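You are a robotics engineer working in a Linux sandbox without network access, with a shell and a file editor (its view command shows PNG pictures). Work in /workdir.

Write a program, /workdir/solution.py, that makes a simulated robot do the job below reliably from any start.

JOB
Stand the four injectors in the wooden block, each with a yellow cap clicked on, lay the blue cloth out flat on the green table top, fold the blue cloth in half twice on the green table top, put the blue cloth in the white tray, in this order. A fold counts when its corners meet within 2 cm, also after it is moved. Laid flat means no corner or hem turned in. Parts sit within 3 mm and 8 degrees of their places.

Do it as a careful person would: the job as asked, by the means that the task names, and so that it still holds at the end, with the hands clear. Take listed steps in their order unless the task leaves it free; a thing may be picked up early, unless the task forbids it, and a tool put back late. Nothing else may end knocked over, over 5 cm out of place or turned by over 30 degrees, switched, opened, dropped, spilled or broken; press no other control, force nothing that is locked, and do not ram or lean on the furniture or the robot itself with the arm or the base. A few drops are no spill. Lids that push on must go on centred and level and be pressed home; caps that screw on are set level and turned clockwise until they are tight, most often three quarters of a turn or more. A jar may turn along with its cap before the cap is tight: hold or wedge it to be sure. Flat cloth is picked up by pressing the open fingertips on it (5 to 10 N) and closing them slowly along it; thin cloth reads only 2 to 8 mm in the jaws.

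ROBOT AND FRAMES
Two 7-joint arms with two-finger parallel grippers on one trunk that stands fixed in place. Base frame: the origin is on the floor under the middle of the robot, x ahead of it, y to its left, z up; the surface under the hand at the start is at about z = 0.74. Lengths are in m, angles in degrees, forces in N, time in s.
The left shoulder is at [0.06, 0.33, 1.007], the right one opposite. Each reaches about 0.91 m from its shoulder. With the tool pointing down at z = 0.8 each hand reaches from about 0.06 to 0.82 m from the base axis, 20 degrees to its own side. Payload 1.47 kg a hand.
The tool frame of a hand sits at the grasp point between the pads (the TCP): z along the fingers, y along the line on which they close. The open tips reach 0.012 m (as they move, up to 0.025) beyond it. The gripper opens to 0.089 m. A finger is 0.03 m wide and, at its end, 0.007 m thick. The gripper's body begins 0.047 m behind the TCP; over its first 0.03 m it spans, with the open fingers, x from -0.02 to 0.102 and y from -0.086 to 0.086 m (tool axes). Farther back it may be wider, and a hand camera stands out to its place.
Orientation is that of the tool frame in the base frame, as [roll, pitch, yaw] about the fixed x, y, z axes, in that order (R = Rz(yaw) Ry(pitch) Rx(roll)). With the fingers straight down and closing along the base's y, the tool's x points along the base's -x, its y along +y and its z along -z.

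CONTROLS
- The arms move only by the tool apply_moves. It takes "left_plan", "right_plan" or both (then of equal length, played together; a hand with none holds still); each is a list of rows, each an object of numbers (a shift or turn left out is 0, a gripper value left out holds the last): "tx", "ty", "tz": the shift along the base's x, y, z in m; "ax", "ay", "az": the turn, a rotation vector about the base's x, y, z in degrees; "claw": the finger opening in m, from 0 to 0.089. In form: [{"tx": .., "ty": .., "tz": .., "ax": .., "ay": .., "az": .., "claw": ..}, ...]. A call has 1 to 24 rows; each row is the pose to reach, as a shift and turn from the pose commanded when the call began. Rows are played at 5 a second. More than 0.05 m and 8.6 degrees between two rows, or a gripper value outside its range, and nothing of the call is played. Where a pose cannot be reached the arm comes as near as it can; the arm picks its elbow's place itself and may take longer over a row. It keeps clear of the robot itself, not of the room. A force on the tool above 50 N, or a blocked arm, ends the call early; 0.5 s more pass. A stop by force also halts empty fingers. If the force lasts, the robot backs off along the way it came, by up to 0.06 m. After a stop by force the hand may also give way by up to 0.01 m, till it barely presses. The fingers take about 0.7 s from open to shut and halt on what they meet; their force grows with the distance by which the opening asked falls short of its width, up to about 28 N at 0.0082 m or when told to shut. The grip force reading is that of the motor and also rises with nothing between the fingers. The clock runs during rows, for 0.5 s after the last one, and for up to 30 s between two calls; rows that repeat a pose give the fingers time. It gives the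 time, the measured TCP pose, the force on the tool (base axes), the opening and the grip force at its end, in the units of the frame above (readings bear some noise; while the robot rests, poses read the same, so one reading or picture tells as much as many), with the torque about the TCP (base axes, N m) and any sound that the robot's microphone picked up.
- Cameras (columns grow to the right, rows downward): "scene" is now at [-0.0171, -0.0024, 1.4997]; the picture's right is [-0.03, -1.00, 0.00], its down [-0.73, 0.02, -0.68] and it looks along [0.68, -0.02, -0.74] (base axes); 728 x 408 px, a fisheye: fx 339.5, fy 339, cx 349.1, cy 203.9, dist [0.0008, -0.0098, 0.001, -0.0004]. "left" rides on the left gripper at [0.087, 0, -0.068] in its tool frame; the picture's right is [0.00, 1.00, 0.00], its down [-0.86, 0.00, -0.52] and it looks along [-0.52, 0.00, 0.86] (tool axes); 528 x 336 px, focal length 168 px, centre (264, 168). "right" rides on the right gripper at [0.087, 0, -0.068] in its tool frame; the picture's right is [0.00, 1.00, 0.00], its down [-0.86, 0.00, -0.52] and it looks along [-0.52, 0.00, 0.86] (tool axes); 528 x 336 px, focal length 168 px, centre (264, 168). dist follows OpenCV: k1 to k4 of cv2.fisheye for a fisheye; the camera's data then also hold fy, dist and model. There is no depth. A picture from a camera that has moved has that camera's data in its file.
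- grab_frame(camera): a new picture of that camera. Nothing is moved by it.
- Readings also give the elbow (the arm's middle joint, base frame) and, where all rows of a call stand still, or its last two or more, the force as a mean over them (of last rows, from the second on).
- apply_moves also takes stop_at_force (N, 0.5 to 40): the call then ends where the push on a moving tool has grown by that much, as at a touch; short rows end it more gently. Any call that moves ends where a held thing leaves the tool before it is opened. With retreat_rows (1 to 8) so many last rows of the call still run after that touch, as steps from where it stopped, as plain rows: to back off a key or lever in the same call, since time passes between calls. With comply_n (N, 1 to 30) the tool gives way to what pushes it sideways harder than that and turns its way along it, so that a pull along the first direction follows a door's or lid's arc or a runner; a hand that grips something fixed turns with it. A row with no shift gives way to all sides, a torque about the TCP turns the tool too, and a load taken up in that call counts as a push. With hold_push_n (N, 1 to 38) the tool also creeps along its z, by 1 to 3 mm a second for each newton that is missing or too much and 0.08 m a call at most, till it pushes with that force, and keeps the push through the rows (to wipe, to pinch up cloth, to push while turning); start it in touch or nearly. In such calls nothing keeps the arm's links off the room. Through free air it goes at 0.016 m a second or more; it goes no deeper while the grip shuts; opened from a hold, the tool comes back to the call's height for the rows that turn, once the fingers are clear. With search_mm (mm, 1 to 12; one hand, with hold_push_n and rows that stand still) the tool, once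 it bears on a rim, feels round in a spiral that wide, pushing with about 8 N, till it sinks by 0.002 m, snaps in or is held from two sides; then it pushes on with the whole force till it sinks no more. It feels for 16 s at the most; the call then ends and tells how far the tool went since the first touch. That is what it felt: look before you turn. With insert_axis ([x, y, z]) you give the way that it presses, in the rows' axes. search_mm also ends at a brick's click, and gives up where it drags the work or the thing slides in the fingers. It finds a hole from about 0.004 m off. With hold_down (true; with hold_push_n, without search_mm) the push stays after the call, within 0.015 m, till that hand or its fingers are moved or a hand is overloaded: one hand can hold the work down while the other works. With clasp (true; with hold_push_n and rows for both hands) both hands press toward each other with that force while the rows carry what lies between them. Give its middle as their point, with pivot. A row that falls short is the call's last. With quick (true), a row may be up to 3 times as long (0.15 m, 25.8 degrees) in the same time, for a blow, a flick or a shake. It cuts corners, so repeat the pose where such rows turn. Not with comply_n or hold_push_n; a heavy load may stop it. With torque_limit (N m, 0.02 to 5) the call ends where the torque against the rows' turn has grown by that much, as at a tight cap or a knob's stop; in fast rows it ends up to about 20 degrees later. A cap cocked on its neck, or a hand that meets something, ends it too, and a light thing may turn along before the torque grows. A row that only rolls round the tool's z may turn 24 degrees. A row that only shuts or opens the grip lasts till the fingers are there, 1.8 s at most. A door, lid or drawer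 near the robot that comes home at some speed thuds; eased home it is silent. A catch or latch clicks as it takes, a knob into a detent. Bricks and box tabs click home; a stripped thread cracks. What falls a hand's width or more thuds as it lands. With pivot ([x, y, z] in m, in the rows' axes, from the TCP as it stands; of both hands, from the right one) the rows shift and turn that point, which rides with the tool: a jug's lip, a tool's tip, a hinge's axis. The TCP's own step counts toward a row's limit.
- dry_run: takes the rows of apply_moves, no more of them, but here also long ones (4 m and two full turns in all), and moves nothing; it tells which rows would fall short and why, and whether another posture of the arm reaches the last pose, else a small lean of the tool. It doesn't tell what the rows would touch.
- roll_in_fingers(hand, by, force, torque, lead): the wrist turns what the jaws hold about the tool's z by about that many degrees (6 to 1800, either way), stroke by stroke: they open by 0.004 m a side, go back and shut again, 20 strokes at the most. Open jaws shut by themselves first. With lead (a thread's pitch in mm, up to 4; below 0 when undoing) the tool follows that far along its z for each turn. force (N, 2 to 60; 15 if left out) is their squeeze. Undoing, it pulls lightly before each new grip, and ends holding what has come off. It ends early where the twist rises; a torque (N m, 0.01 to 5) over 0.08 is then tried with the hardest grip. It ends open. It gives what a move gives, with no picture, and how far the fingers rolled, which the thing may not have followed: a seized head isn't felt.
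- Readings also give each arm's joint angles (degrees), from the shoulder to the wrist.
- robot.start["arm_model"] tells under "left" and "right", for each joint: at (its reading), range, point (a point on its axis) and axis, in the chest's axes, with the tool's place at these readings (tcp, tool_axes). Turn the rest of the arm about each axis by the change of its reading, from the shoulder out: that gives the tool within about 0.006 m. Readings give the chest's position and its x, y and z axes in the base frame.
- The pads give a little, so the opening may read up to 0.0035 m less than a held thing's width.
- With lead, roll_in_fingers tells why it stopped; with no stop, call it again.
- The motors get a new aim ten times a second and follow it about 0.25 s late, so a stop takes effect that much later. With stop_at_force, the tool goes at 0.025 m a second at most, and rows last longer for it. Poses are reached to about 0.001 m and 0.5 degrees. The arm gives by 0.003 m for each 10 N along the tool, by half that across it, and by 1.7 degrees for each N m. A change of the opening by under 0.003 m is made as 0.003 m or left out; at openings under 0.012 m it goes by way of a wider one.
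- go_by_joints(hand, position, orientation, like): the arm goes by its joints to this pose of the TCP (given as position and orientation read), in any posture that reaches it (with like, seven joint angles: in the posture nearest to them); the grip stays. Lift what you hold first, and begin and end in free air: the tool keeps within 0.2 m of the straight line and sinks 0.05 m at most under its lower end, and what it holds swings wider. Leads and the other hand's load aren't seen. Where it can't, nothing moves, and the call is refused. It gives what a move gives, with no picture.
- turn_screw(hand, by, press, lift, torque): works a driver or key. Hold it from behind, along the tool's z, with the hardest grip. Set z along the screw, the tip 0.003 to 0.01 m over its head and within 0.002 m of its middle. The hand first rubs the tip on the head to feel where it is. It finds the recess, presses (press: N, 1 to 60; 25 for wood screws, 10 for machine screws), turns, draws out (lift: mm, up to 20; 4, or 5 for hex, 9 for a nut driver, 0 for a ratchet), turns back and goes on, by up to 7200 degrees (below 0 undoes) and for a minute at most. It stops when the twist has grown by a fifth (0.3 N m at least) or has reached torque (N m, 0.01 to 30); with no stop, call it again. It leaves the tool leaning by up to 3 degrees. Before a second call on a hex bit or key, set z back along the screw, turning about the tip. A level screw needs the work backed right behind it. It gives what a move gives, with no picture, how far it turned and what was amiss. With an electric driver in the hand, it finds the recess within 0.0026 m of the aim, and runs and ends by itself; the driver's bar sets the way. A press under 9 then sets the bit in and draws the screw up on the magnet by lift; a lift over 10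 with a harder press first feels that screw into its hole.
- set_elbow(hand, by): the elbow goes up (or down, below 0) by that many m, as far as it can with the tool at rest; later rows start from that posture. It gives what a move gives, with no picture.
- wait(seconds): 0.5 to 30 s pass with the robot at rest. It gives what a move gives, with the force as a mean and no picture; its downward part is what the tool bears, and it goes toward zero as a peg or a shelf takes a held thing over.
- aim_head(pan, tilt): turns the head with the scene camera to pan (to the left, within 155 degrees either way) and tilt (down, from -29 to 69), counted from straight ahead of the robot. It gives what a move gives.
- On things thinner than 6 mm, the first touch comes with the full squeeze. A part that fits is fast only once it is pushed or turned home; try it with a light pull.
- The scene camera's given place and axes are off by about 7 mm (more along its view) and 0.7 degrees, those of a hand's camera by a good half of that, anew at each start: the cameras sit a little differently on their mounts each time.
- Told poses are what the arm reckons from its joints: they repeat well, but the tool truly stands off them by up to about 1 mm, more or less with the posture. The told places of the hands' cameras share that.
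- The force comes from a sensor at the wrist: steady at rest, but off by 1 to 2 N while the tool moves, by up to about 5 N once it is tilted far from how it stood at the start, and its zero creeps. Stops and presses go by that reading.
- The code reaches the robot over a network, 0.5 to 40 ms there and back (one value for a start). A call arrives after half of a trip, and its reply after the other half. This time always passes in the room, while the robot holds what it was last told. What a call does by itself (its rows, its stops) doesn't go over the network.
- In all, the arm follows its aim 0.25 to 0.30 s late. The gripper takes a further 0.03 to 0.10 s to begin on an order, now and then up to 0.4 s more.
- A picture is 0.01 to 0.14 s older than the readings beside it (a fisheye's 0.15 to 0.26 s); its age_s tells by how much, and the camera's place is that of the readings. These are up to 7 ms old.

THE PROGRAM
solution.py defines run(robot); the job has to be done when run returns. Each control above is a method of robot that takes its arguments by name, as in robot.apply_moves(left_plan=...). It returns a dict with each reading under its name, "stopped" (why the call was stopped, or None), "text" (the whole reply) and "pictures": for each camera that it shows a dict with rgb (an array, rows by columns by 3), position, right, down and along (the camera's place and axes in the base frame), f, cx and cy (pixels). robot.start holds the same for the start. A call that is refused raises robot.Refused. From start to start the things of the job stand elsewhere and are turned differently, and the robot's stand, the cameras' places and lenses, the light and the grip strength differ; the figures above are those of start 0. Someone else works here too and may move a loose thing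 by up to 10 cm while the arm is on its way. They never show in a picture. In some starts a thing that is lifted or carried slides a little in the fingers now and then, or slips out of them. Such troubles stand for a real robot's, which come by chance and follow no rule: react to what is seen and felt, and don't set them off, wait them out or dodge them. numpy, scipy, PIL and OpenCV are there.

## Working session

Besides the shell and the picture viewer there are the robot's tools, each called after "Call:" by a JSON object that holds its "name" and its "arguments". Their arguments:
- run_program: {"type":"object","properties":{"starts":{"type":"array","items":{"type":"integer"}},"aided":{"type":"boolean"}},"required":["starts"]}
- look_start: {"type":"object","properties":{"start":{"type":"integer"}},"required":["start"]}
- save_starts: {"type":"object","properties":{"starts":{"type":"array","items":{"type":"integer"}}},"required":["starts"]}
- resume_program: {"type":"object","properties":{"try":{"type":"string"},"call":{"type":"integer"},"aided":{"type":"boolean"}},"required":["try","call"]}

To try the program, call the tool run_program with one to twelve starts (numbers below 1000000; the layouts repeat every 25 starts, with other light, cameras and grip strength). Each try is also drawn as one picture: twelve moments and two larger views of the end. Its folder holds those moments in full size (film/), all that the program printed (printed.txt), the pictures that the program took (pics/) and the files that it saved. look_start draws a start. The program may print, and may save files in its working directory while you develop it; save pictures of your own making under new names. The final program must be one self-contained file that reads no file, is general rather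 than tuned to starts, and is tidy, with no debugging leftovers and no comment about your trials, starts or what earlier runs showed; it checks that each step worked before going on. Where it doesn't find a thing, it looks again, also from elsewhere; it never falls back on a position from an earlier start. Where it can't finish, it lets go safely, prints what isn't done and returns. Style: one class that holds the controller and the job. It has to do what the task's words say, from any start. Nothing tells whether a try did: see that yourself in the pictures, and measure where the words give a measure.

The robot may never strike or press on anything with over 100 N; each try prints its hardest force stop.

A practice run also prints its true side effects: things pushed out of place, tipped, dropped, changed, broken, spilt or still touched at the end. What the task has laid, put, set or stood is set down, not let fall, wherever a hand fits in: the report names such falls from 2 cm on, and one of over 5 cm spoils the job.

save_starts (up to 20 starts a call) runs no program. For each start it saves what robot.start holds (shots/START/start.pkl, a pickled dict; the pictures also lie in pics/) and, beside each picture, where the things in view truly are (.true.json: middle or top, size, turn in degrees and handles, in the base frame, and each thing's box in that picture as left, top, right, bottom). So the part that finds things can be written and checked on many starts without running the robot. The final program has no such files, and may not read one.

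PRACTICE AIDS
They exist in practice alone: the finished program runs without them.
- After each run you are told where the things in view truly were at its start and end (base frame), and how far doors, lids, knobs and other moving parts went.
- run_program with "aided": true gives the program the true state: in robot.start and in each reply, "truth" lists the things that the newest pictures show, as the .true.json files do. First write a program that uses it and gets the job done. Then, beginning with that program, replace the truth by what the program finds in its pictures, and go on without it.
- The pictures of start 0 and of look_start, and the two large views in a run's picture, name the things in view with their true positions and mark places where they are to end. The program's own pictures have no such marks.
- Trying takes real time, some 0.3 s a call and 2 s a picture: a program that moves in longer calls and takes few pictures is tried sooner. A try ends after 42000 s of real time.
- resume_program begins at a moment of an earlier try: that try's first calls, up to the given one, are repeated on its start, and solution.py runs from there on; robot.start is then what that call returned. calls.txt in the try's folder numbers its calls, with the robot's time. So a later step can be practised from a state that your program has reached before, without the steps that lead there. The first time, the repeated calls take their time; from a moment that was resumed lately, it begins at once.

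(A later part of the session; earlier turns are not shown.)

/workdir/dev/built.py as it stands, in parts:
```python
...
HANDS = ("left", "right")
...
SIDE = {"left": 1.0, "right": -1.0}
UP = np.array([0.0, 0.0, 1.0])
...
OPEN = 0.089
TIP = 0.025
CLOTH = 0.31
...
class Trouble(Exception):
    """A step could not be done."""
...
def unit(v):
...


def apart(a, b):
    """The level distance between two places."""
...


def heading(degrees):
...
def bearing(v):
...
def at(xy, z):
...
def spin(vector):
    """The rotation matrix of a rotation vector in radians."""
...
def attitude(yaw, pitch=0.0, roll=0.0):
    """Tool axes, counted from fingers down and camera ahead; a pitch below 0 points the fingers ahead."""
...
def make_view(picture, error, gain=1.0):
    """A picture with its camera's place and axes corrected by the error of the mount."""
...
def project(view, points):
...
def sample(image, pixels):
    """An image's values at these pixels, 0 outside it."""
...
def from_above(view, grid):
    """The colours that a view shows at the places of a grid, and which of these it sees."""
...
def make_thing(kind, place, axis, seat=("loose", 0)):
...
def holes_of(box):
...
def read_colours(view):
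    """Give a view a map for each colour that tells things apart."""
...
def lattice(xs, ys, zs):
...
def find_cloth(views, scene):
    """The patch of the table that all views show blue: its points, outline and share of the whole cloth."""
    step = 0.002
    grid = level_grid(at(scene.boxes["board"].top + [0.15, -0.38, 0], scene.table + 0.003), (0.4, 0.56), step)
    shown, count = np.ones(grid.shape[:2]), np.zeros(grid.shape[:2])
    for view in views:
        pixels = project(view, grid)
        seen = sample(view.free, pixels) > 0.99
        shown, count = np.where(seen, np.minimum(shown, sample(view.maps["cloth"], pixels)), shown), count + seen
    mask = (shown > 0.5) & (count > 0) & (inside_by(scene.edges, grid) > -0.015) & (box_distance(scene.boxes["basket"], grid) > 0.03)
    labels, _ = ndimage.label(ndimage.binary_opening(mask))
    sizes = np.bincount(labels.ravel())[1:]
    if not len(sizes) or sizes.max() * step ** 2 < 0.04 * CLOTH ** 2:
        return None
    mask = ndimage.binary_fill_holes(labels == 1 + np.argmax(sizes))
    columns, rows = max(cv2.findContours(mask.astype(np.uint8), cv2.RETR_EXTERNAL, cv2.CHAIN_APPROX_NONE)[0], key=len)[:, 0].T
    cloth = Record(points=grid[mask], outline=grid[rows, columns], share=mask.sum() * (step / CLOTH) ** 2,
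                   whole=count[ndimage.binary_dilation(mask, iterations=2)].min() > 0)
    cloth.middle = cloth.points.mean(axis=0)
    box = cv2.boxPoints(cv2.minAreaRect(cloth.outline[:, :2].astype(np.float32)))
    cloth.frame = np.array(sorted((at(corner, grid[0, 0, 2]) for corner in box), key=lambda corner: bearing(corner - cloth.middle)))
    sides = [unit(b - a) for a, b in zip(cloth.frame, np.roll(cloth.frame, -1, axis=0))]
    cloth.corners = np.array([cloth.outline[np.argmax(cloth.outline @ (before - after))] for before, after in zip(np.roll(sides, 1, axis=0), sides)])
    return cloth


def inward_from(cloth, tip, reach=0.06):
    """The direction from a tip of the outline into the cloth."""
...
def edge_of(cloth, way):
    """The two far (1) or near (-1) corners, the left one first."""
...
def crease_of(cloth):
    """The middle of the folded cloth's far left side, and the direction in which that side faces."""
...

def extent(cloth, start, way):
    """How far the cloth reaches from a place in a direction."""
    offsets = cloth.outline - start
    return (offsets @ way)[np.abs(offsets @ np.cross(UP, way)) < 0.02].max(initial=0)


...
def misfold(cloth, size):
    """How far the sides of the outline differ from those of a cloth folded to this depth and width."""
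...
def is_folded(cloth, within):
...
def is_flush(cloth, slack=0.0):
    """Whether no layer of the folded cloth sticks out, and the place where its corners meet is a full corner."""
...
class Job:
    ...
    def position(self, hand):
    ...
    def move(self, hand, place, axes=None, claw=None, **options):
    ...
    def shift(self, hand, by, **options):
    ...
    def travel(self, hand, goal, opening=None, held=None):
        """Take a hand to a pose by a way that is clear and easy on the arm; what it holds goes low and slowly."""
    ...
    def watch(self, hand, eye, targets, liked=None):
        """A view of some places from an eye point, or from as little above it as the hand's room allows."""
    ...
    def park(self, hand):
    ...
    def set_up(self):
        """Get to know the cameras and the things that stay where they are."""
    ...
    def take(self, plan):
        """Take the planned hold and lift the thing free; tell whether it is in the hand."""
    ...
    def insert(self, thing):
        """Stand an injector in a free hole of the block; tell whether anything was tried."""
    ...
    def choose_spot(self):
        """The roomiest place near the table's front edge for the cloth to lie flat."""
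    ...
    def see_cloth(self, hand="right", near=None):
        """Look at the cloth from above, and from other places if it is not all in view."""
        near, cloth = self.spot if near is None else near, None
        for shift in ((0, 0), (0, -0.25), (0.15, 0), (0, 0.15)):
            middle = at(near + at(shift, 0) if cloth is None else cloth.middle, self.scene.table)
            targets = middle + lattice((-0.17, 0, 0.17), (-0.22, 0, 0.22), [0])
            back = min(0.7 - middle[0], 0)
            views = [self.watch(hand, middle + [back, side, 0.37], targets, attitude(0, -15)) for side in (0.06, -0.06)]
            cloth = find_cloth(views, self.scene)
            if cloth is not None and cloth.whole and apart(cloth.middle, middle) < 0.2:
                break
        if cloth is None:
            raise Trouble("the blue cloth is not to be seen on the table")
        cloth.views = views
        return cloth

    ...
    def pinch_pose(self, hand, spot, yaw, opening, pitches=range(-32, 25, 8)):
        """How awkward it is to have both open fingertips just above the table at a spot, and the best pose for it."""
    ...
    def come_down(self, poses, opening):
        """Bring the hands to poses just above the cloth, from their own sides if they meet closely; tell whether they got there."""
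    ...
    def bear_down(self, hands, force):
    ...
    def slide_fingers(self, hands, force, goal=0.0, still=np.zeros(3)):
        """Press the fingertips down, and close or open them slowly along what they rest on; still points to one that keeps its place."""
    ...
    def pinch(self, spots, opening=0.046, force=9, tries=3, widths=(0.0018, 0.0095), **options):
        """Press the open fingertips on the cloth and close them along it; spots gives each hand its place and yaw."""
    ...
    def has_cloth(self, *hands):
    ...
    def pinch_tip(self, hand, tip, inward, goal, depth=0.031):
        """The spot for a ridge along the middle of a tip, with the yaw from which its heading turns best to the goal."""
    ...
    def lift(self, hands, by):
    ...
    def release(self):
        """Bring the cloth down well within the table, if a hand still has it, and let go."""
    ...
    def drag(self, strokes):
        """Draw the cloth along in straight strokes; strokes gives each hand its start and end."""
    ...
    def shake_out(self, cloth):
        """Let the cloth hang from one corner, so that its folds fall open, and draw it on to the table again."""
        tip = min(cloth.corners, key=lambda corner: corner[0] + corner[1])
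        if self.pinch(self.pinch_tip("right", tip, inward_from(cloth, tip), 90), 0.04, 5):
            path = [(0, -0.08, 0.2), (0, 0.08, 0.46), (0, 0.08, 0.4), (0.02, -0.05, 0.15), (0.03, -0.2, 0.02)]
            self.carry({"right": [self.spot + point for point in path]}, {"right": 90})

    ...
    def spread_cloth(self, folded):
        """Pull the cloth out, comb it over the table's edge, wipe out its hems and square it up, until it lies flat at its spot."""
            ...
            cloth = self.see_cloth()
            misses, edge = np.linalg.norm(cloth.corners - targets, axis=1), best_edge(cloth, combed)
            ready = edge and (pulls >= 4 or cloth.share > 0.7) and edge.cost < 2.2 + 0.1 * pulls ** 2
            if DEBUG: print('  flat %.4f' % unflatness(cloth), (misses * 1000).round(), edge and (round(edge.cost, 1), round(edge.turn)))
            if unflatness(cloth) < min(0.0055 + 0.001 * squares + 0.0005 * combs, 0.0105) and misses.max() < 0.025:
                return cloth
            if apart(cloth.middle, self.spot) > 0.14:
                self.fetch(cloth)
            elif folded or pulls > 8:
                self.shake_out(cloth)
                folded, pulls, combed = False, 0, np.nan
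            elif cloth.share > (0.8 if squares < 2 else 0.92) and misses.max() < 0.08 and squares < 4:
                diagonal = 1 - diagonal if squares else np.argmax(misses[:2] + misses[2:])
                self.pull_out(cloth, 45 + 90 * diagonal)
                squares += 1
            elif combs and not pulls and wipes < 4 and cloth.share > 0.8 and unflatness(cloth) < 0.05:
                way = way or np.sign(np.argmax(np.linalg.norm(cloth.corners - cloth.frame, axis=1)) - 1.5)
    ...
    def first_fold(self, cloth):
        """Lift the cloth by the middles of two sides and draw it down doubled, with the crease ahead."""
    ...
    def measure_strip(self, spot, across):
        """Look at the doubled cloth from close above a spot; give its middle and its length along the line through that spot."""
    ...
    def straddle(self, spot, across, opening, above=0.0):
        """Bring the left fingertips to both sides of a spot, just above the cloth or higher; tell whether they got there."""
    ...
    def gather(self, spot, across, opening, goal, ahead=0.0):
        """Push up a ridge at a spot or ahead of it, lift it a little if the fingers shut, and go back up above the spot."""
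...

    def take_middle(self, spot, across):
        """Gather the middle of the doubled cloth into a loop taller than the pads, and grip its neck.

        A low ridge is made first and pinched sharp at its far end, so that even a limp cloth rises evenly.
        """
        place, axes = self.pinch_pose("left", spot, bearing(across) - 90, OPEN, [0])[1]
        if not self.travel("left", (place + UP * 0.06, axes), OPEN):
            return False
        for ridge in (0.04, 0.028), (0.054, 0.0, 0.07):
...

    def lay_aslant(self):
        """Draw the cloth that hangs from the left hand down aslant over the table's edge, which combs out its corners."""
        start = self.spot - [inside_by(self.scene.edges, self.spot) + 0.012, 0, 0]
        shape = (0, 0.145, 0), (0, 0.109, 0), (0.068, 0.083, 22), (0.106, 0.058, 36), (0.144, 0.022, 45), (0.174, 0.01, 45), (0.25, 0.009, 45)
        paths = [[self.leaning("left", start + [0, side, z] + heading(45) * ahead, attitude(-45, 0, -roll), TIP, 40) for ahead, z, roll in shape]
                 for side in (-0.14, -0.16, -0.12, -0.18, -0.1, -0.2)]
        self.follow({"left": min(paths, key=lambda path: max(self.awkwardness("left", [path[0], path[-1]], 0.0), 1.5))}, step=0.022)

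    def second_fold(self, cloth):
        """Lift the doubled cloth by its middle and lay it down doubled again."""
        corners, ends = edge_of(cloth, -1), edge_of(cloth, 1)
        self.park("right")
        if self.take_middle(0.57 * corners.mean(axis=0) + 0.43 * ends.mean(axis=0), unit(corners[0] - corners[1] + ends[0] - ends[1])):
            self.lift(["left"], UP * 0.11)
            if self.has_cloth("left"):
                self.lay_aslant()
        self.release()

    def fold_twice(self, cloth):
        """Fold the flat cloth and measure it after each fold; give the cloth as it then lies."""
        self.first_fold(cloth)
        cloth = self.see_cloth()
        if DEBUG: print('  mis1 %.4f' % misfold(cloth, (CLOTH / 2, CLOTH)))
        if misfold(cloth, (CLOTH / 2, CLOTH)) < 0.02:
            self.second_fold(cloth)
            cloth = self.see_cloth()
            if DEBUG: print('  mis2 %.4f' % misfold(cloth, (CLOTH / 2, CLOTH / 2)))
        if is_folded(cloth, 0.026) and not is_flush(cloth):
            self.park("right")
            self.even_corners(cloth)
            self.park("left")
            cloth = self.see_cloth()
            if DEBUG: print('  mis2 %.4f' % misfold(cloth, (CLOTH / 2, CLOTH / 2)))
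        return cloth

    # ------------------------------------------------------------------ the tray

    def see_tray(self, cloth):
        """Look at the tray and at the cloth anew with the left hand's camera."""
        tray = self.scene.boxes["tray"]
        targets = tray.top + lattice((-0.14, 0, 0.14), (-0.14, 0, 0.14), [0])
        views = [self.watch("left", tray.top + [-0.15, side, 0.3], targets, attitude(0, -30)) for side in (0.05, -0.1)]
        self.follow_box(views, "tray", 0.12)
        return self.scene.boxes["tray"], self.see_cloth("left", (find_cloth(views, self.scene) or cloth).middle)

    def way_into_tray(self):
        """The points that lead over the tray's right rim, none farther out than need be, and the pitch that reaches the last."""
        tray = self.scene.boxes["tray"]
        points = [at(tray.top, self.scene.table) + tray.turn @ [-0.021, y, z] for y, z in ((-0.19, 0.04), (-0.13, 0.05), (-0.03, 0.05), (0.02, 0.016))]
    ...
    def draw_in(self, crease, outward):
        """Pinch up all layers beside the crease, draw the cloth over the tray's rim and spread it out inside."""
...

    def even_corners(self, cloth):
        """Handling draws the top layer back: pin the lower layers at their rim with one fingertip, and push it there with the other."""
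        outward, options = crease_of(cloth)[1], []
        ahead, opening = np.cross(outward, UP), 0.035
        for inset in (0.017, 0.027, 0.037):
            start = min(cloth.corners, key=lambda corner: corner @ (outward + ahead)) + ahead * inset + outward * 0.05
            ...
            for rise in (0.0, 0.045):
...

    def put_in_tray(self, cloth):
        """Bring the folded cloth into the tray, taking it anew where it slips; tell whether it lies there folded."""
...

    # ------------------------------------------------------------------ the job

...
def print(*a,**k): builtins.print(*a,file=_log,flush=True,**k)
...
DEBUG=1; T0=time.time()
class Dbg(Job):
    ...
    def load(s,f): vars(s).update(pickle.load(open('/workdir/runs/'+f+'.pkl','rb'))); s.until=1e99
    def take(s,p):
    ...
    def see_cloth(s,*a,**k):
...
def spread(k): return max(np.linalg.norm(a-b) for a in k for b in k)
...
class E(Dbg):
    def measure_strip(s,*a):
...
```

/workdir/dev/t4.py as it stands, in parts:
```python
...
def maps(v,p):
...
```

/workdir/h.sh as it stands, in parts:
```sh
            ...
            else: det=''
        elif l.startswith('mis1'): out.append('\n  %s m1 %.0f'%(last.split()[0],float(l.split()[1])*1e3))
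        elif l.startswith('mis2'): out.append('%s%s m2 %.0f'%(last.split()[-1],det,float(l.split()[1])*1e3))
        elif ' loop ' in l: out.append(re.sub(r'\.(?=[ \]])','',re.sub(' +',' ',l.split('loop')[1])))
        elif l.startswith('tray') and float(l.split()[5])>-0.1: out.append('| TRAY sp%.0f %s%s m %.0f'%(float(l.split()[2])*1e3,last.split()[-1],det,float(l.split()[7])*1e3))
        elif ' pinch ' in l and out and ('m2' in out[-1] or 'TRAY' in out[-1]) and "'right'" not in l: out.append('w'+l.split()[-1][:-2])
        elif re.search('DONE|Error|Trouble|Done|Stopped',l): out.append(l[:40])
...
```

View /workdir/pics/m.png

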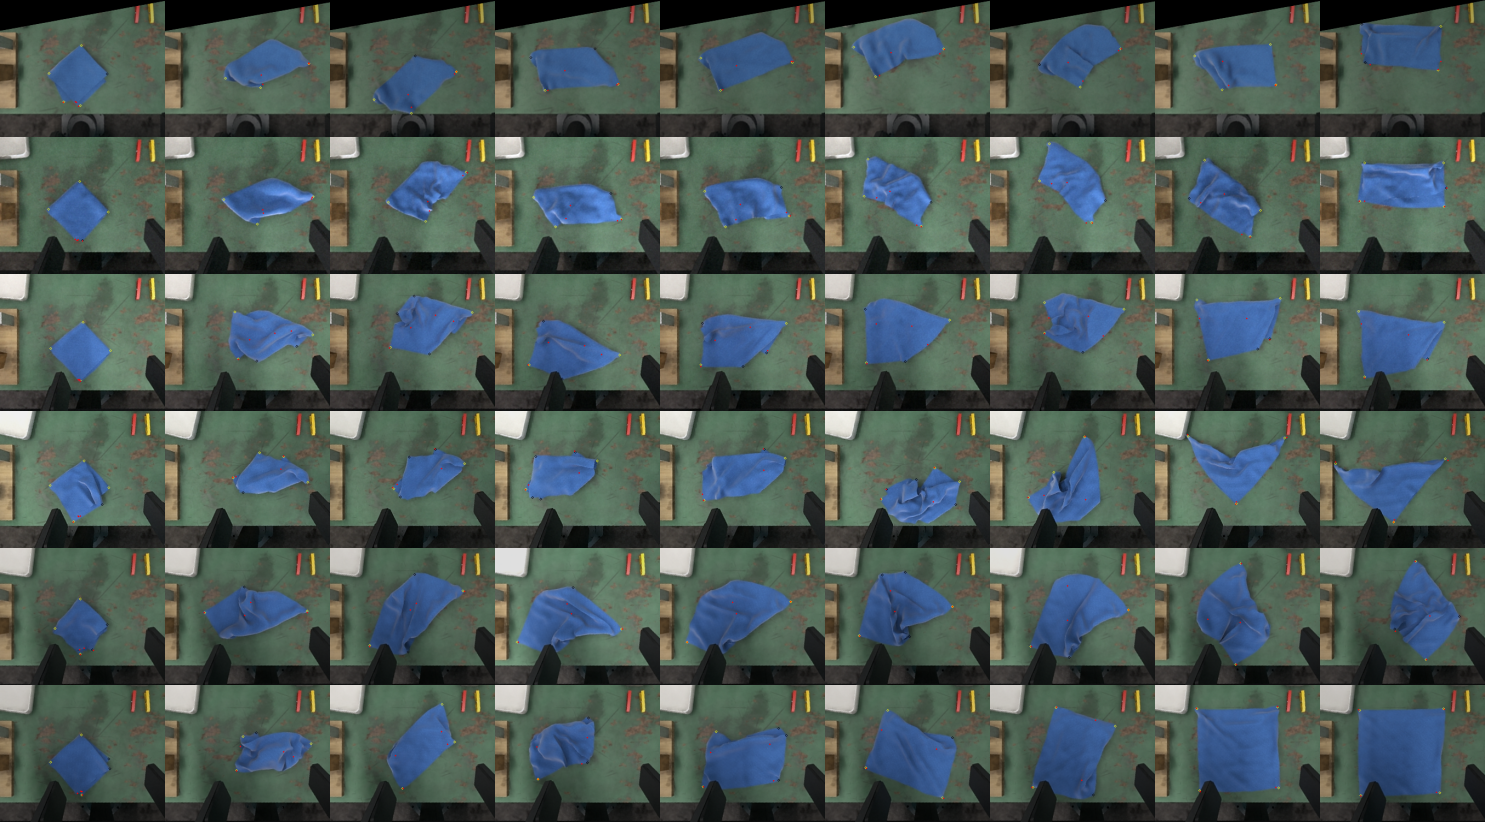

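```bash
cd /workdir && for s in 251 252 300 303 306 307 308 311 312 314; do echo $s; grep '^>#' runs/147_start$s/log.txt | head -5 | sed 's/^>#[0-9]* //; s/ 0\.7/ t/; s/w88.[0-9]//' | tr '\n' '|'; echo; done; tail -3 runs/147_start251/calls.txt
```

```text
251
L321 (-66,158,2) (-65,160,1) (-64,-156,1) (-67,-156,10)  t5|L315 (-66,156,2) (-65,159,1) (-65,-153,1) (-68,-151,10)  t5|L288 (-45,153,3) (-44,157,1) (-44,-139,1) (-47,-139,10)  t75|L214 (-53,105,3) (-52,116,1) (-58,-101,1) (-60,-99,10) w3.5 0.821|
252
L319 (-69,159,6) (-69,161,4) (-68,-157,1) (-65,-157,12)  t52|L312 (-70,153,5) (-69,155,4) (-65,-155,1) (-62,-153,14)  t54|L284 (-52,147,5) (-51,149,4) (-37,-145,1) (-34,-142,15)  t74|L196 (-60,100,5) (-59,102,3) (-43,-105,1) (-40,-91,10) w3.5 0.823|
300
L319 (-66,157,3) (-67,157,1) (-70,-160,1) (-69,-159,3) w89.0 t47|L312 (-64,155,3) (-65,154,1) (-68,-156,1) (-67,-154,3) w89.0 t53|L288 (-39,146,3) (-41,148,1) (-51,-153,1) (-50,-151,3) w89.0 t72|L213 (-48,109,3) (-50,112,1) (-64,-104,2) (-63,-103,3) w10.2 0.821|L295 (-46,149,3) (-47,151,1) (-61,-151,1) (-60,-149,3) w89.0 t67|
303
L317 (-65,157,3) (-69,158,1) (-68,-161,3) (-68,-159,7)  t49|L312 (-64,153,3) (-67,154,1) (-70,-159,2) (-70,-157,7)  t5|L293 (-33,148,3) (-37,149,1) (-41,-160,2) (-42,-158,6)  t77|L191 (-43,95,3) (-45,99,1) (-59,-103,3) (-60,-101,8) w4.8 0.826|
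306
L321 (-69,159,2) (-67,160,1) (-66,-158,1) (-67,-158,2)  t46|L312 (-67,153,2) (-66,155,1) (-67,-156,1) (-68,-156,3)  t51|L290 (-33,148,3) (-32,150,1) (-43,-153,1) (-44,-154,3)  t78|L196 (-43,93,3) (-42,100,1) (-59,-102,1) (-59,-103,3) w4.1 0.823|L288 (-26,145,3) (-26,152,1) (-50,-150,1) (-51,-150,3)  t78|
307
L321 (-68,157,3) (-69,158,1) (-69,-160,2) (-69,-158,4)  t45|L315 (-66,156,3) (-67,157,1) (-68,-157,2) (-68,-155,4)  t51|L301 (-48,155,3) (-49,156,1) (-46,-159,2) (-46,-156,4)  t71|L201 (-62,99,3) (-64,100,1) (-63,-99,1) (-63,-97,3) w3.6 0.822|
308
L321 (-65,155,3) (-65,159,1) (-69,-159,1) (-70,-158,11)  t51|L316 (-63,157,3) (-62,162,1) (-69,-154,1) (-70,-152,11)  t51|L294 (-40,153,3) (-39,157,1) (-41,-151,1) (-41,-149,11)  t75|L205 (-34,106,3) (-46,112,1) (-62,-100,1) (-63,-97,11) w4.4 0.82|
311
L318 (-66,159,3) (-68,162,1) (-68,-156,1) (-66,-158,7)  t47|L314 (-65,154,3) (-67,158,1) (-67,-156,1) (-66,-158,7) w89.0 t49|L293 (-40,152,3) (-41,156,1) (-31,-154,1) (-29,-154,5) w89.0 t76|L216 (-47,112,3) (-48,118,1) (-50,-110,1) (-49,-109,7) w12.2 0.82|L299 (-40,153,3) (-41,160,1) (-44,-156,1) (-43,-156,7) w87.7 t77|
312
L318 (-69,157,3) (-69,158,1) (-65,-159,1) (-66,-156,2)  t46|L312 (-70,150,3) (-70,151,1) (-64,-159,1) (-66,-156,3)  t51|L297 (-52,149,3) (-52,150,1) (-42,-160,1) (-43,-157,3)  t72|L198 (-64,94,3) (-64,96,1) (-56,-103,1) (-57,-100,4) w3.9 0.824|
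314
L319 (-67,158,4) (-68,157,1) (-68,-159,1) (-69,-158,2)  t45|L312 (-65,156,3) (-66,156,1) (-68,-154,1) (-69,-154,2)  t53|L288 (-27,151,3) (-28,152,1) (-28,-151,1) (-29,-150,2)  t85|L194 (-31,102,3) (-32,104,1) (-29,-106,1) (-32,-104,2) w4.8 0.844|
294 584.1 s apply_moves
295 588.1 s apply_moves
296 590.1 s apply_moves
```

```bash
cd /workdir && python3 - <<'EOF'
p='dev/15_folding.py'; s=open(p).read()
a=s.index('    def take_middle'); b=s.index('    def lay_aslant')
s=s[:a]+'''    def take_middle(self, cloth, within):
        """Gather the middle of the doubled cloth into a loop taller than the pads, and keep hold if both halves hang evenly.

        A low ridge is made first and pinched sharp at its far end, so that even a limp cloth rises evenly.
        """
        near, far = edge_of(cloth, -1), edge_of(cloth, 1)
        spot, across = 0.57 * near.mean(axis=0) + 0.43 * far.mean(axis=0), unit(near[0] - near[1] + far[0] - far[1])
        place, axes = self.pinch_pose("left", spot, bearing(across) - 90, OPEN, [0])[1]
        if not self.travel("left", (place + UP * 0.06, axes), OPEN):
            return False
        spot, length = self.measure_strip(spot, across)
        for ridge in (0.04, 0.028), (0.054, 0.0, 0.07), None, None:
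            if ridge or length > 0.302:
                self.gather(spot, across, *(ridge or (min(length - 0.242, OPEN), 0.038)))
                spot, length = self.measure_strip(spot, across)
        opening = min(length - 0.205, OPEN)
        if opening < 0.06 or not self.straddle(spot, across, opening):
            return False
        self.slide_fingers(["left"], 9)
        self.shift("left", UP * 0.04, step=0.01)
        middle, rest = self.measure_strip(self.tips("left"), across)
        if DEBUG: print('  #%d loop' % self.n, 0, 'op %.1f w %.1f asym %.1f rest %.0f' % (opening * 1000, self.width("left") * 1000, 2000 * (middle - self.tips("left")) @ across, rest * 1000))
        if 0.003 < self.width("left") < 0.0095 and max(2 * apart(middle, self.tips("left")), abs(rest - 0.203) / 2) < within:
            return True
        self.shift("left", -UP * 0.035, step=0.01)
        self.slide_fingers(["left"], 9, opening)
        self.straddle(spot, across, OPEN, 0.006)
        self.straddle(spot, across, OPEN, 0.08)
        return False

    def smooth_strip(self, ends):
        """Pull the doubled cloth flat again, so that the ends of its crease come to these places."""
        self.release()
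        cloth, across = self.see_cloth(), unit(ends[0] - ends[1])
        self.drag({hand: (corner + inward_from(cloth, corner) * 0.031, end - np.cross(across, UP) * 0.022 - across * SIDE[hand] * 0.013)
                   for hand, corner, end in zip(HANDS, edge_of(cloth, 1), ends)})
        self.release()

'''+s[b:]
a=s.index('    def second_fold'); b=s.index('    # ------------------------------------------------------------------ the tray')
s=s[:a]+'''    def second_fold(self, cloth):
        """Lift the doubled cloth by its middle and lay it down doubled again; an uneven grip is smoothed out and made anew."""
        ends = edge_of(cloth, 1)
        for within in (0.0046, 0.0046, 0.005, 0.0056, 0.0065, 0.008, 0.012):
            if DEBUG: print('  mis1 %.4f' % misfold(cloth, (CLOTH / 2, CLOTH)))
            if misfold(cloth, (CLOTH / 2, CLOTH)) > 0.02:
                break
            self.park("right")
            if self.take_middle(cloth, within):
                self.lift(["left"], UP * 0.11)
                if self.has_cloth("left"):
                    self.lay_aslant()
                break
            self.smooth_strip(ends)
            cloth = self.see_cloth()
        self.release()

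    def even_corners(self, cloth, short):
        """Handling draws the top layer back: pin the lower layers at their rim with one fingertip, and push it there with the other."""
        outward, options = crease_of(cloth)[1], []
        ahead, opening = np.cross(outward, UP), max(0.035, short + 0.008)
        for inset, margin in product((0.017, 0.027, 0.037), (0.006, 0.012, 0.018)):
            start = loose_corner(cloth) + ahead * inset + outward * 0.05
            spot = start + outward * (margin + opening / 2 - extent(cloth, start, -outward))
            cost, pose = self.pinch_pose("left", spot, bearing(ahead), opening)
            options.append((cost + 50 * inset + 100 * margin, cost, pose))
        _, cost, (place, axes) = min(options, key=lambda option: option[0])
        rolled = spin(ahead * np.radians(6)) @ axes
        above = place + TIP * (axes - rolled)[:, 2] + UP * 0.012
        if cost < 4 and self.come_down({"left": (above, rolled)}, opening):
            for rise in (0.0, 0.045):
                self.bear_down(["left"], 6)
                self.slide_fingers(["left"], 6, opening - 0.013, -outward)
                self.move("left", at(self.position("left"), above[2]), step=0.01)
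                self.move("left", above + UP * rise, claw=opening, step=0.01)

    def corners_meet(self, cloth, slack, handled=False):
        """Look closely at the folded cloth's corners, even them where the top layer may fall short, and tell whether they meet."""
        for attempt in range(4):
            if not is_folded(cloth, 0.04):
                return False
            inward = bearing(crease_of(cloth)[1]) - 45
            middle = loose_corner(cloth) + heading(inward) * 0.04
            view = self.watch("left", middle + UP * 0.15, middle + lattice((-0.06, 0.06), (-0.06, 0.06), [0]), attitude(inward, -15))
            notch, short, aside = corner_gaps(view, cloth)
            if DEBUG: print('  #%d close' % self.n, 'n%.0f s%.0f a%.0f wr%.2f fl%d' % (notch * 1000, short * 1000, aside * 1000, roughness(cloth), is_flush(cloth, slack)))
            if attempt == 3 or short < 0.012 and (attempt or not handled):
                return max(notch, np.hypot(short, aside)) < 0.0135 + slack and is_flush(cloth, slack) and roughness(cloth) < 0.33 + 20 * slack
            self.even_corners(cloth, short)
            cloth = self.see_cloth("left", cloth.middle)
            if DEBUG: print('  mis2 %.4f' % misfold(cloth, (CLOTH / 2, CLOTH / 2)))

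    def fold_twice(self, cloth, slack):
        """Fold the flat cloth and measure it after each fold; tell whether it came out well."""
        self.first_fold(cloth)
        self.second_fold(self.see_cloth())
        cloth = self.see_cloth()
        if DEBUG: print('  mis2 %.4f' % misfold(cloth, (CLOTH / 2, CLOTH / 2)))
        self.park("right")
        return is_folded(cloth, 0.015 + slack) and self.corners_meet(cloth, slack)

'''+s[b:]
a=s.index('    def even_corners(self, cloth):'); b=s.index('    # ------------------------------------------------------------------ the job')
s=s[:a]+'''    def put_in_tray(self, slack):
        """Bring the folded cloth into the tray, taking it anew where it slips; tell whether it lies there folded."""
        for _ in range(8):
            tray, cloth = self.see_tray()
            crease, outward = crease_of(cloth)
            spare = (tray.half - np.abs((cloth.outline - tray.top) @ tray.turn))[:, :2].min(axis=1)
            over = (tray.half - np.abs((crease - tray.top) @ tray.turn))[:2].min()
            if DEBUG: print('  tray spare %.3f %.3f over %.3f mis %.4f' % (spare.min(), spare.max(), over, misfold(cloth, (CLOTH / 2, CLOTH / 2))), tray.top, tray.yaw)
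            if not is_folded(cloth, 0.045):
                return False
            if spare.min() > 0.002:
                return self.corners_meet(cloth, slack + 0.001, handled=True)
            if -0.025 < over < 0.075 and spare.min() < -0.015:
                start, (first, *_, last) = crease - outward * 0.125, self.way_into_tray()[0]
                self.drag({"left": (start, start + unit(at(first - last, 0)) * (0.05 + over))})
            else:
                self.draw_in(crease, outward)
        return False

    def put_away_cloth(self):
        """Spread, fold and put away the cloth, beginning anew where a fold comes out askew."""
        self.scene.heaps = []
        self.park("left")
        self.choose_spot()
        for attempt, slack in enumerate((0.0015, 0.002, 0.003, 0.004)):
            self.steps_done = 1
            cloth = self.spread_cloth(folded=attempt > 0)
            self.steps_done = 2
            if self.fold_twice(cloth, slack):
                self.steps_done = 3
                if self.put_in_tray(slack):
                    return
            self.park("left")
        raise Trouble("the blue cloth does not stay folded with its corners together")

'''+s[b:]
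s=s.replace("    def see_tray(self, cloth):","    def see_tray(self):").replace('''        return self.scene.boxes["tray"], self.see_cloth("left", (find_cloth(views, self.scene) or cloth).middle)''','''        cloth = find_cloth(views, self.scene)
        return self.scene.boxes["tray"], self.see_cloth("left", cloth and cloth.middle)''')
open(p,'w').write(s)

p='dev/06_cloth.py'; s=open(p).read()
s=s.replace('''    cloth.middle = cloth.points.mean(axis=0)
''','''    cloth.middle = cloth.points.mean(axis=0)
    colours = max((from_above(view, grid) for view in views[::-1]), key=lambda sight: sight[1][mask].sum())[0]
    cloth.shades = ndimage.median_filter(colours[..., 2], 3)[mask]
''')
s=s.replace('''def extent(cloth, start, way):''','''def loose_corner(cloth):
    """The corner of the folded cloth where its own four corners meet."""
    return max(cloth.corners, key=lambda corner: corner @ heading(bearing(crease_of(cloth)[1]) + 135))


def extent(cloth, start, way):''')
s=s.rstrip('\n')+'''


def roughness(cloth):
    """How much the folded cloth's shade varies away from its creases, as it does over wrinkles."""
    outward = crease_of(cloth)[1]
    ahead, aside = (cloth.points @ way - (cloth.outline @ way).min() for way in (outward, np.cross(UP, outward)))
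    dark, middle, bright = np.percentile(cloth.shades[(np.abs(ahead - 0.053) < 0.031) & (np.abs(aside - 0.082) < 0.056)], [2, 50, 98])
    return (bright - dark) / middle


def widest_notch(mask):
    """The widest notch near the first corner of a mask, from tip to tip, in cells."""
    outline = max(cv2.findContours(mask.astype(np.uint8), cv2.RETR_EXTERNAL, cv2.CHAIN_APPROX_NONE)[0], key=len)[:, 0]
    tips, widths = np.sort(cv2.convexHull(outline, returnPoints=False)[:, 0]), [0.0]
    for first, last in zip(tips, np.r_[tips[1:], tips[0] + len(outline)]):
        rim = outline.take(range(first, last + 1), axis=0, mode="wrap")
        width = np.linalg.norm(rim[-1] - rim[0])
        depths = np.abs((rim - rim[0]) @ ((rim[-1] - rim[0])[::-1] * [1, -1])) / max(width, 1)
        if depths.max() > max(1.5, 0.11 * width) and np.linalg.norm(rim[np.argmax(depths)] - outline.min(axis=0)) < 45:
            widths.append(width)
    return max(widths)


def hem_depth(shades, mask):
    """How many rows inside the mask the hem of an upper layer shows as a sharp line near the first corner, or 0."""
    top, side = np.argmax(mask[:, :75].any(axis=1)), np.argmax(mask[:75].any(axis=0))
    slopes = ndimage.gaussian_filter1d(shades, 1.2, axis=0, order=1) * ndimage.binary_erosion(mask, iterations=4, border_value=1)
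    slopes -= ndimage.median_filter(slopes, (15, 1))
    depths, skews, columns = np.meshgrid(np.arange(9, 55), np.linspace(-0.5, 0.3, 21), np.arange(5, 41), indexing="ij")
    contrast = np.abs(ndimage.map_coordinates(slopes, [top + depths + skews * columns, side + columns], order=1).mean(axis=2))
    if DEBUG: print('   hem %d c%.0f r%.0f' % (depths[..., 0].flat[np.argmax(contrast)], contrast.max() * 1000, contrast.max() / np.median(contrast)))
    return depths[..., 0].flat[np.argmax(contrast)] * (contrast.max() > max(0.0105, 7.5 * np.median(contrast)))


def corner_gaps(view, cloth):
    """How far a close view shows the folded cloth's corners apart: across a notch, toward the last crease, and along it."""
    outward, steps = crease_of(cloth)[1], np.arange(-30, 85) * 0.001
    grid = loose_corner(cloth) + UP * 0.003 + steps[:, None, None] * outward + steps[:, None] * np.cross(outward, UP)
    colours, seen = from_above(view, grid)
    mask = ndimage.binary_opening(seen & (sample(view.maps["cloth"], project(view, grid)) > 0.5), iterations=2)
    shades = np.log(colours[..., 2] + 1)
    return np.array([widest_notch(mask), hem_depth(shades, mask), hem_depth(shades.T, mask.T)]) * 0.001 if mask.any() else (np.inf, 0, 0)

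'''
open(p,'w').write(s)
p='dev/14_cloth.py'; s=open(p).read()
s=s.replace("key=lambda corner: corner[0] + corner[1])\n        if self.pinch(self.pinch_tip(\"right\", tip, inward_from(cloth, tip), 90), 0.04, 5):","key=lambda corner: corner @ heading(15))\n        if self.pinch(self.pinch_tip(\"right\", tip, inward_from(cloth, tip), 90), 0.04, 5, widths=(0.0011, 0.0095)):")
s=s.replace("            elif folded or pulls > 8:","            elif folded and cloth.share < 0.7 or pulls > 8:")
s=s.replace("        cloth.views = views\n","        if DEBUG: cloth.views = views\n")
open(p,'w').write(s)
s=open('h.sh').read()
s=s.replace("        elif l.startswith('mis1'): out.append('\\n  %s m1 %.0f'%(last.split()[0],float(l.split()[1])*1e3))","""        elif l.startswith('mis1'):
            K=K[np.argsort(K[:,1])]; out.append('\\n  %s m1 %.0f/%.0f'%(last.split()[0],float(l.split()[1])*1e3,max(np.linalg.norm((K[0]-K[1])[:2]),np.linalg.norm((K[2]-K[3])[:2]))))
        elif ' close ' in l: out.append('['+l.split('close ')[1]+']')
        elif l.startswith('> '): out.append(l[2:40])""").replace("l.split('loop')[1])","l.split('loop 0')[-1]).replace('op ','').replace('asym ','a').replace('rest ','r')")
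open('h.sh','w').write(s)
EOF
grep -n "heading(15)" dev/14_cloth.py | wc -l
cat > dev/e59.py <<'EOF'
def run(robot):
    j=Dbg(robot); j.limit=900; j.until=T0+3900
    try:
        j.set_up()
        j.scene.things=[make_thing('injector',h+UP*0.005,UP,(n,i)) for n in ('block','rack') for i,h in enumerate(holes_of(j.scene.boxes[n]))]
        j.scene.heaps=[]; j.park('left'); j.choose_spot()
        ok=j.fold_twice(j.spread_cloth(False),0.0015); print('> fold',ok)
        if ok: print('> tray',j.put_in_tray(0.0015))
        j.park('left'); j.until=T0+3500
        j.spread_cloth(True); print('> respread',j.n)
    except Exception:
        import traceback; print('>>',traceback.format_exc())
    print('DONE',j.n)
EOF
./b.sh dev/e59.py; cat > /tmp/t.py <<'EOF'
import sys,pickle,os
sys.path.insert(0,'/workdir/dev'); os.chdir('/tmp')
from built import *
import builtins
for d in sorted(pickle.load(open('/tmp/close.pkl','rb')),key=lambda d:spread(d['K'])):
    v=read_colours(make_view(d['pic'],d['mount'],d['gain'])); builtins.print('S%.0f'%(spread(d['K'])*1000),*(corner_gaps(v,Record(**d['cloth']))*1000).round().astype(int),end=' | ')
EOF
python3 /tmp/t.py; sed -n '/def put_in_tray/,/return False$/p' dev/keep_15_ctx19.txt | head -5; cat dev/off.py | head -20
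```

```text
1
S6 0 0 0 | S7 0 0 0 | S7 0 31 0 | S7 0 0 0 | S8 0 0 0 | S8 0 0 0 | S8 0 0 0 | S9 0 26 0 | S9 0 0 0 | S9 0 33 0 | S9 0 0 0 | S9 0 23 0 | S10 0 0 0 | S11 0 0 0 | S11 0 0 0 | S11 0 0 0 | S12 0 0 0 | S13 0 9 0 | S13 0 0 0 | S14 13 9 0 | S14 11 27 0 | S15 0 0 0 | S16 10 0 9 | S18 10 0 9 | S18 0 0 0 | S18 20 9 0 | S19 0 9 54 | S19 9 0 0 | S20 19 0 0 | S20 19 0 0 | S21 0 0 0 | S21 0 0 0 | S21 0 0 0 | S22 18 0 0 | S22 15 9 0 | S22 0 0 9 | S23 0 0 0 | S25 0 0 0 | S26 0 0 0 | S26 27 15 0 | S28 26 10 0 | S28 16 0 24 | S29 21 10 11 | S30 25 0 0 | S31 28 0 0 | S33 0 0 0 | S36 36 0 0 | S37 0 0 30 | S38 17 0 0 | S44 11 0 36 |     def put_in_tray(self, cloth):
        """Bring the folded cloth into the tray, taking it anew where it slips; tell whether it lies there folded."""
        self.park("right")
        evened = False
        for _ in range(9):
import pickle,time,sys,glob,json
DEBUG=1
exec(''.join(open(p).read() for p in sorted(glob.glob('/workdir/dev/[0-9][0-9]_*.py'))))
np.set_printoptions(precision=3,suppress=True,linewidth=200)
class R: start=pickle.load(open('/workdir/shots/0/start.pkl','rb'))
def synth(bx,by,things,blk=(-8,0),tray=(0.26,-0.06),basket=0):
    j=Job(R); sc=j.scene; b=np.array([bx,by,0.752])
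    sc.boxes={'block':make_box(b+[blk[0]/1000,blk[1]/1000,0.05],0,SIZES['block']),'rack':make_box(b+[0.09,0,0.048],0,SIZES['rack']),'tray':make_box(b+[*tray,0.01],0,SIZES['tray']),'basket':make_box(b+[-0.01,0.272+basket,0.033],0,SIZES['basket'])}
    j.place_board(); sc.edges=np.array([[-1,0,-(bx-0.16)],[0,-1,-(by-0.785)]]); sc.views=[]
    for k,p,a in things:
        sc.things.append(make_thing({'i':'injector','c':'cap'}[k],b+np.array(p)/1000,UP if a=='^' else -UP if a=='v' else heading(a)))
    return j
A=lambda m:'(%d,%d,%d)'%tuple(Rotation.from_matrix(m@DOWN).as_euler('ZYX',degrees=True).round())
def show(p):
    print(None if p is None else ('c%.1f'%p.cost,A(p.axes),A(p.axes_there),p.goal.place,p.goal.axis,vars(p.hold)))
def pic(run,n):
    f=glob.glob('/workdir/runs/%s/pics/%03d_*.json'%(run,n))[0]; p=json.load(open(f)); p['rgb']=cv2.imread(f[:-4]+'png')[...,::-1]; return p
def nums(run,cam='left'): return sorted(int(f.split('/')[-1].split('_')[0]) for f in glob.glob('/workdir/runs/%s/pics/*_%s.png'%(run,cam)))
def state(run,n):
    j=Job(R); vars(j).update(pickle.load(open('/workdir/runs/%s/st%d.pkl'%(run,n),'rb'))); j.scene.views=[]; return j/workdir/dev/built.py:941: RuntimeWarning: divide by zero encountered in scalar divide
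  if DEBUG: print('   hem %d c%.0f r%.0f' % (depths[..., 0].flat[np.argmax(contrast)], contrast.max() * 1000, contrast.max() / np.median(contrast)))
```

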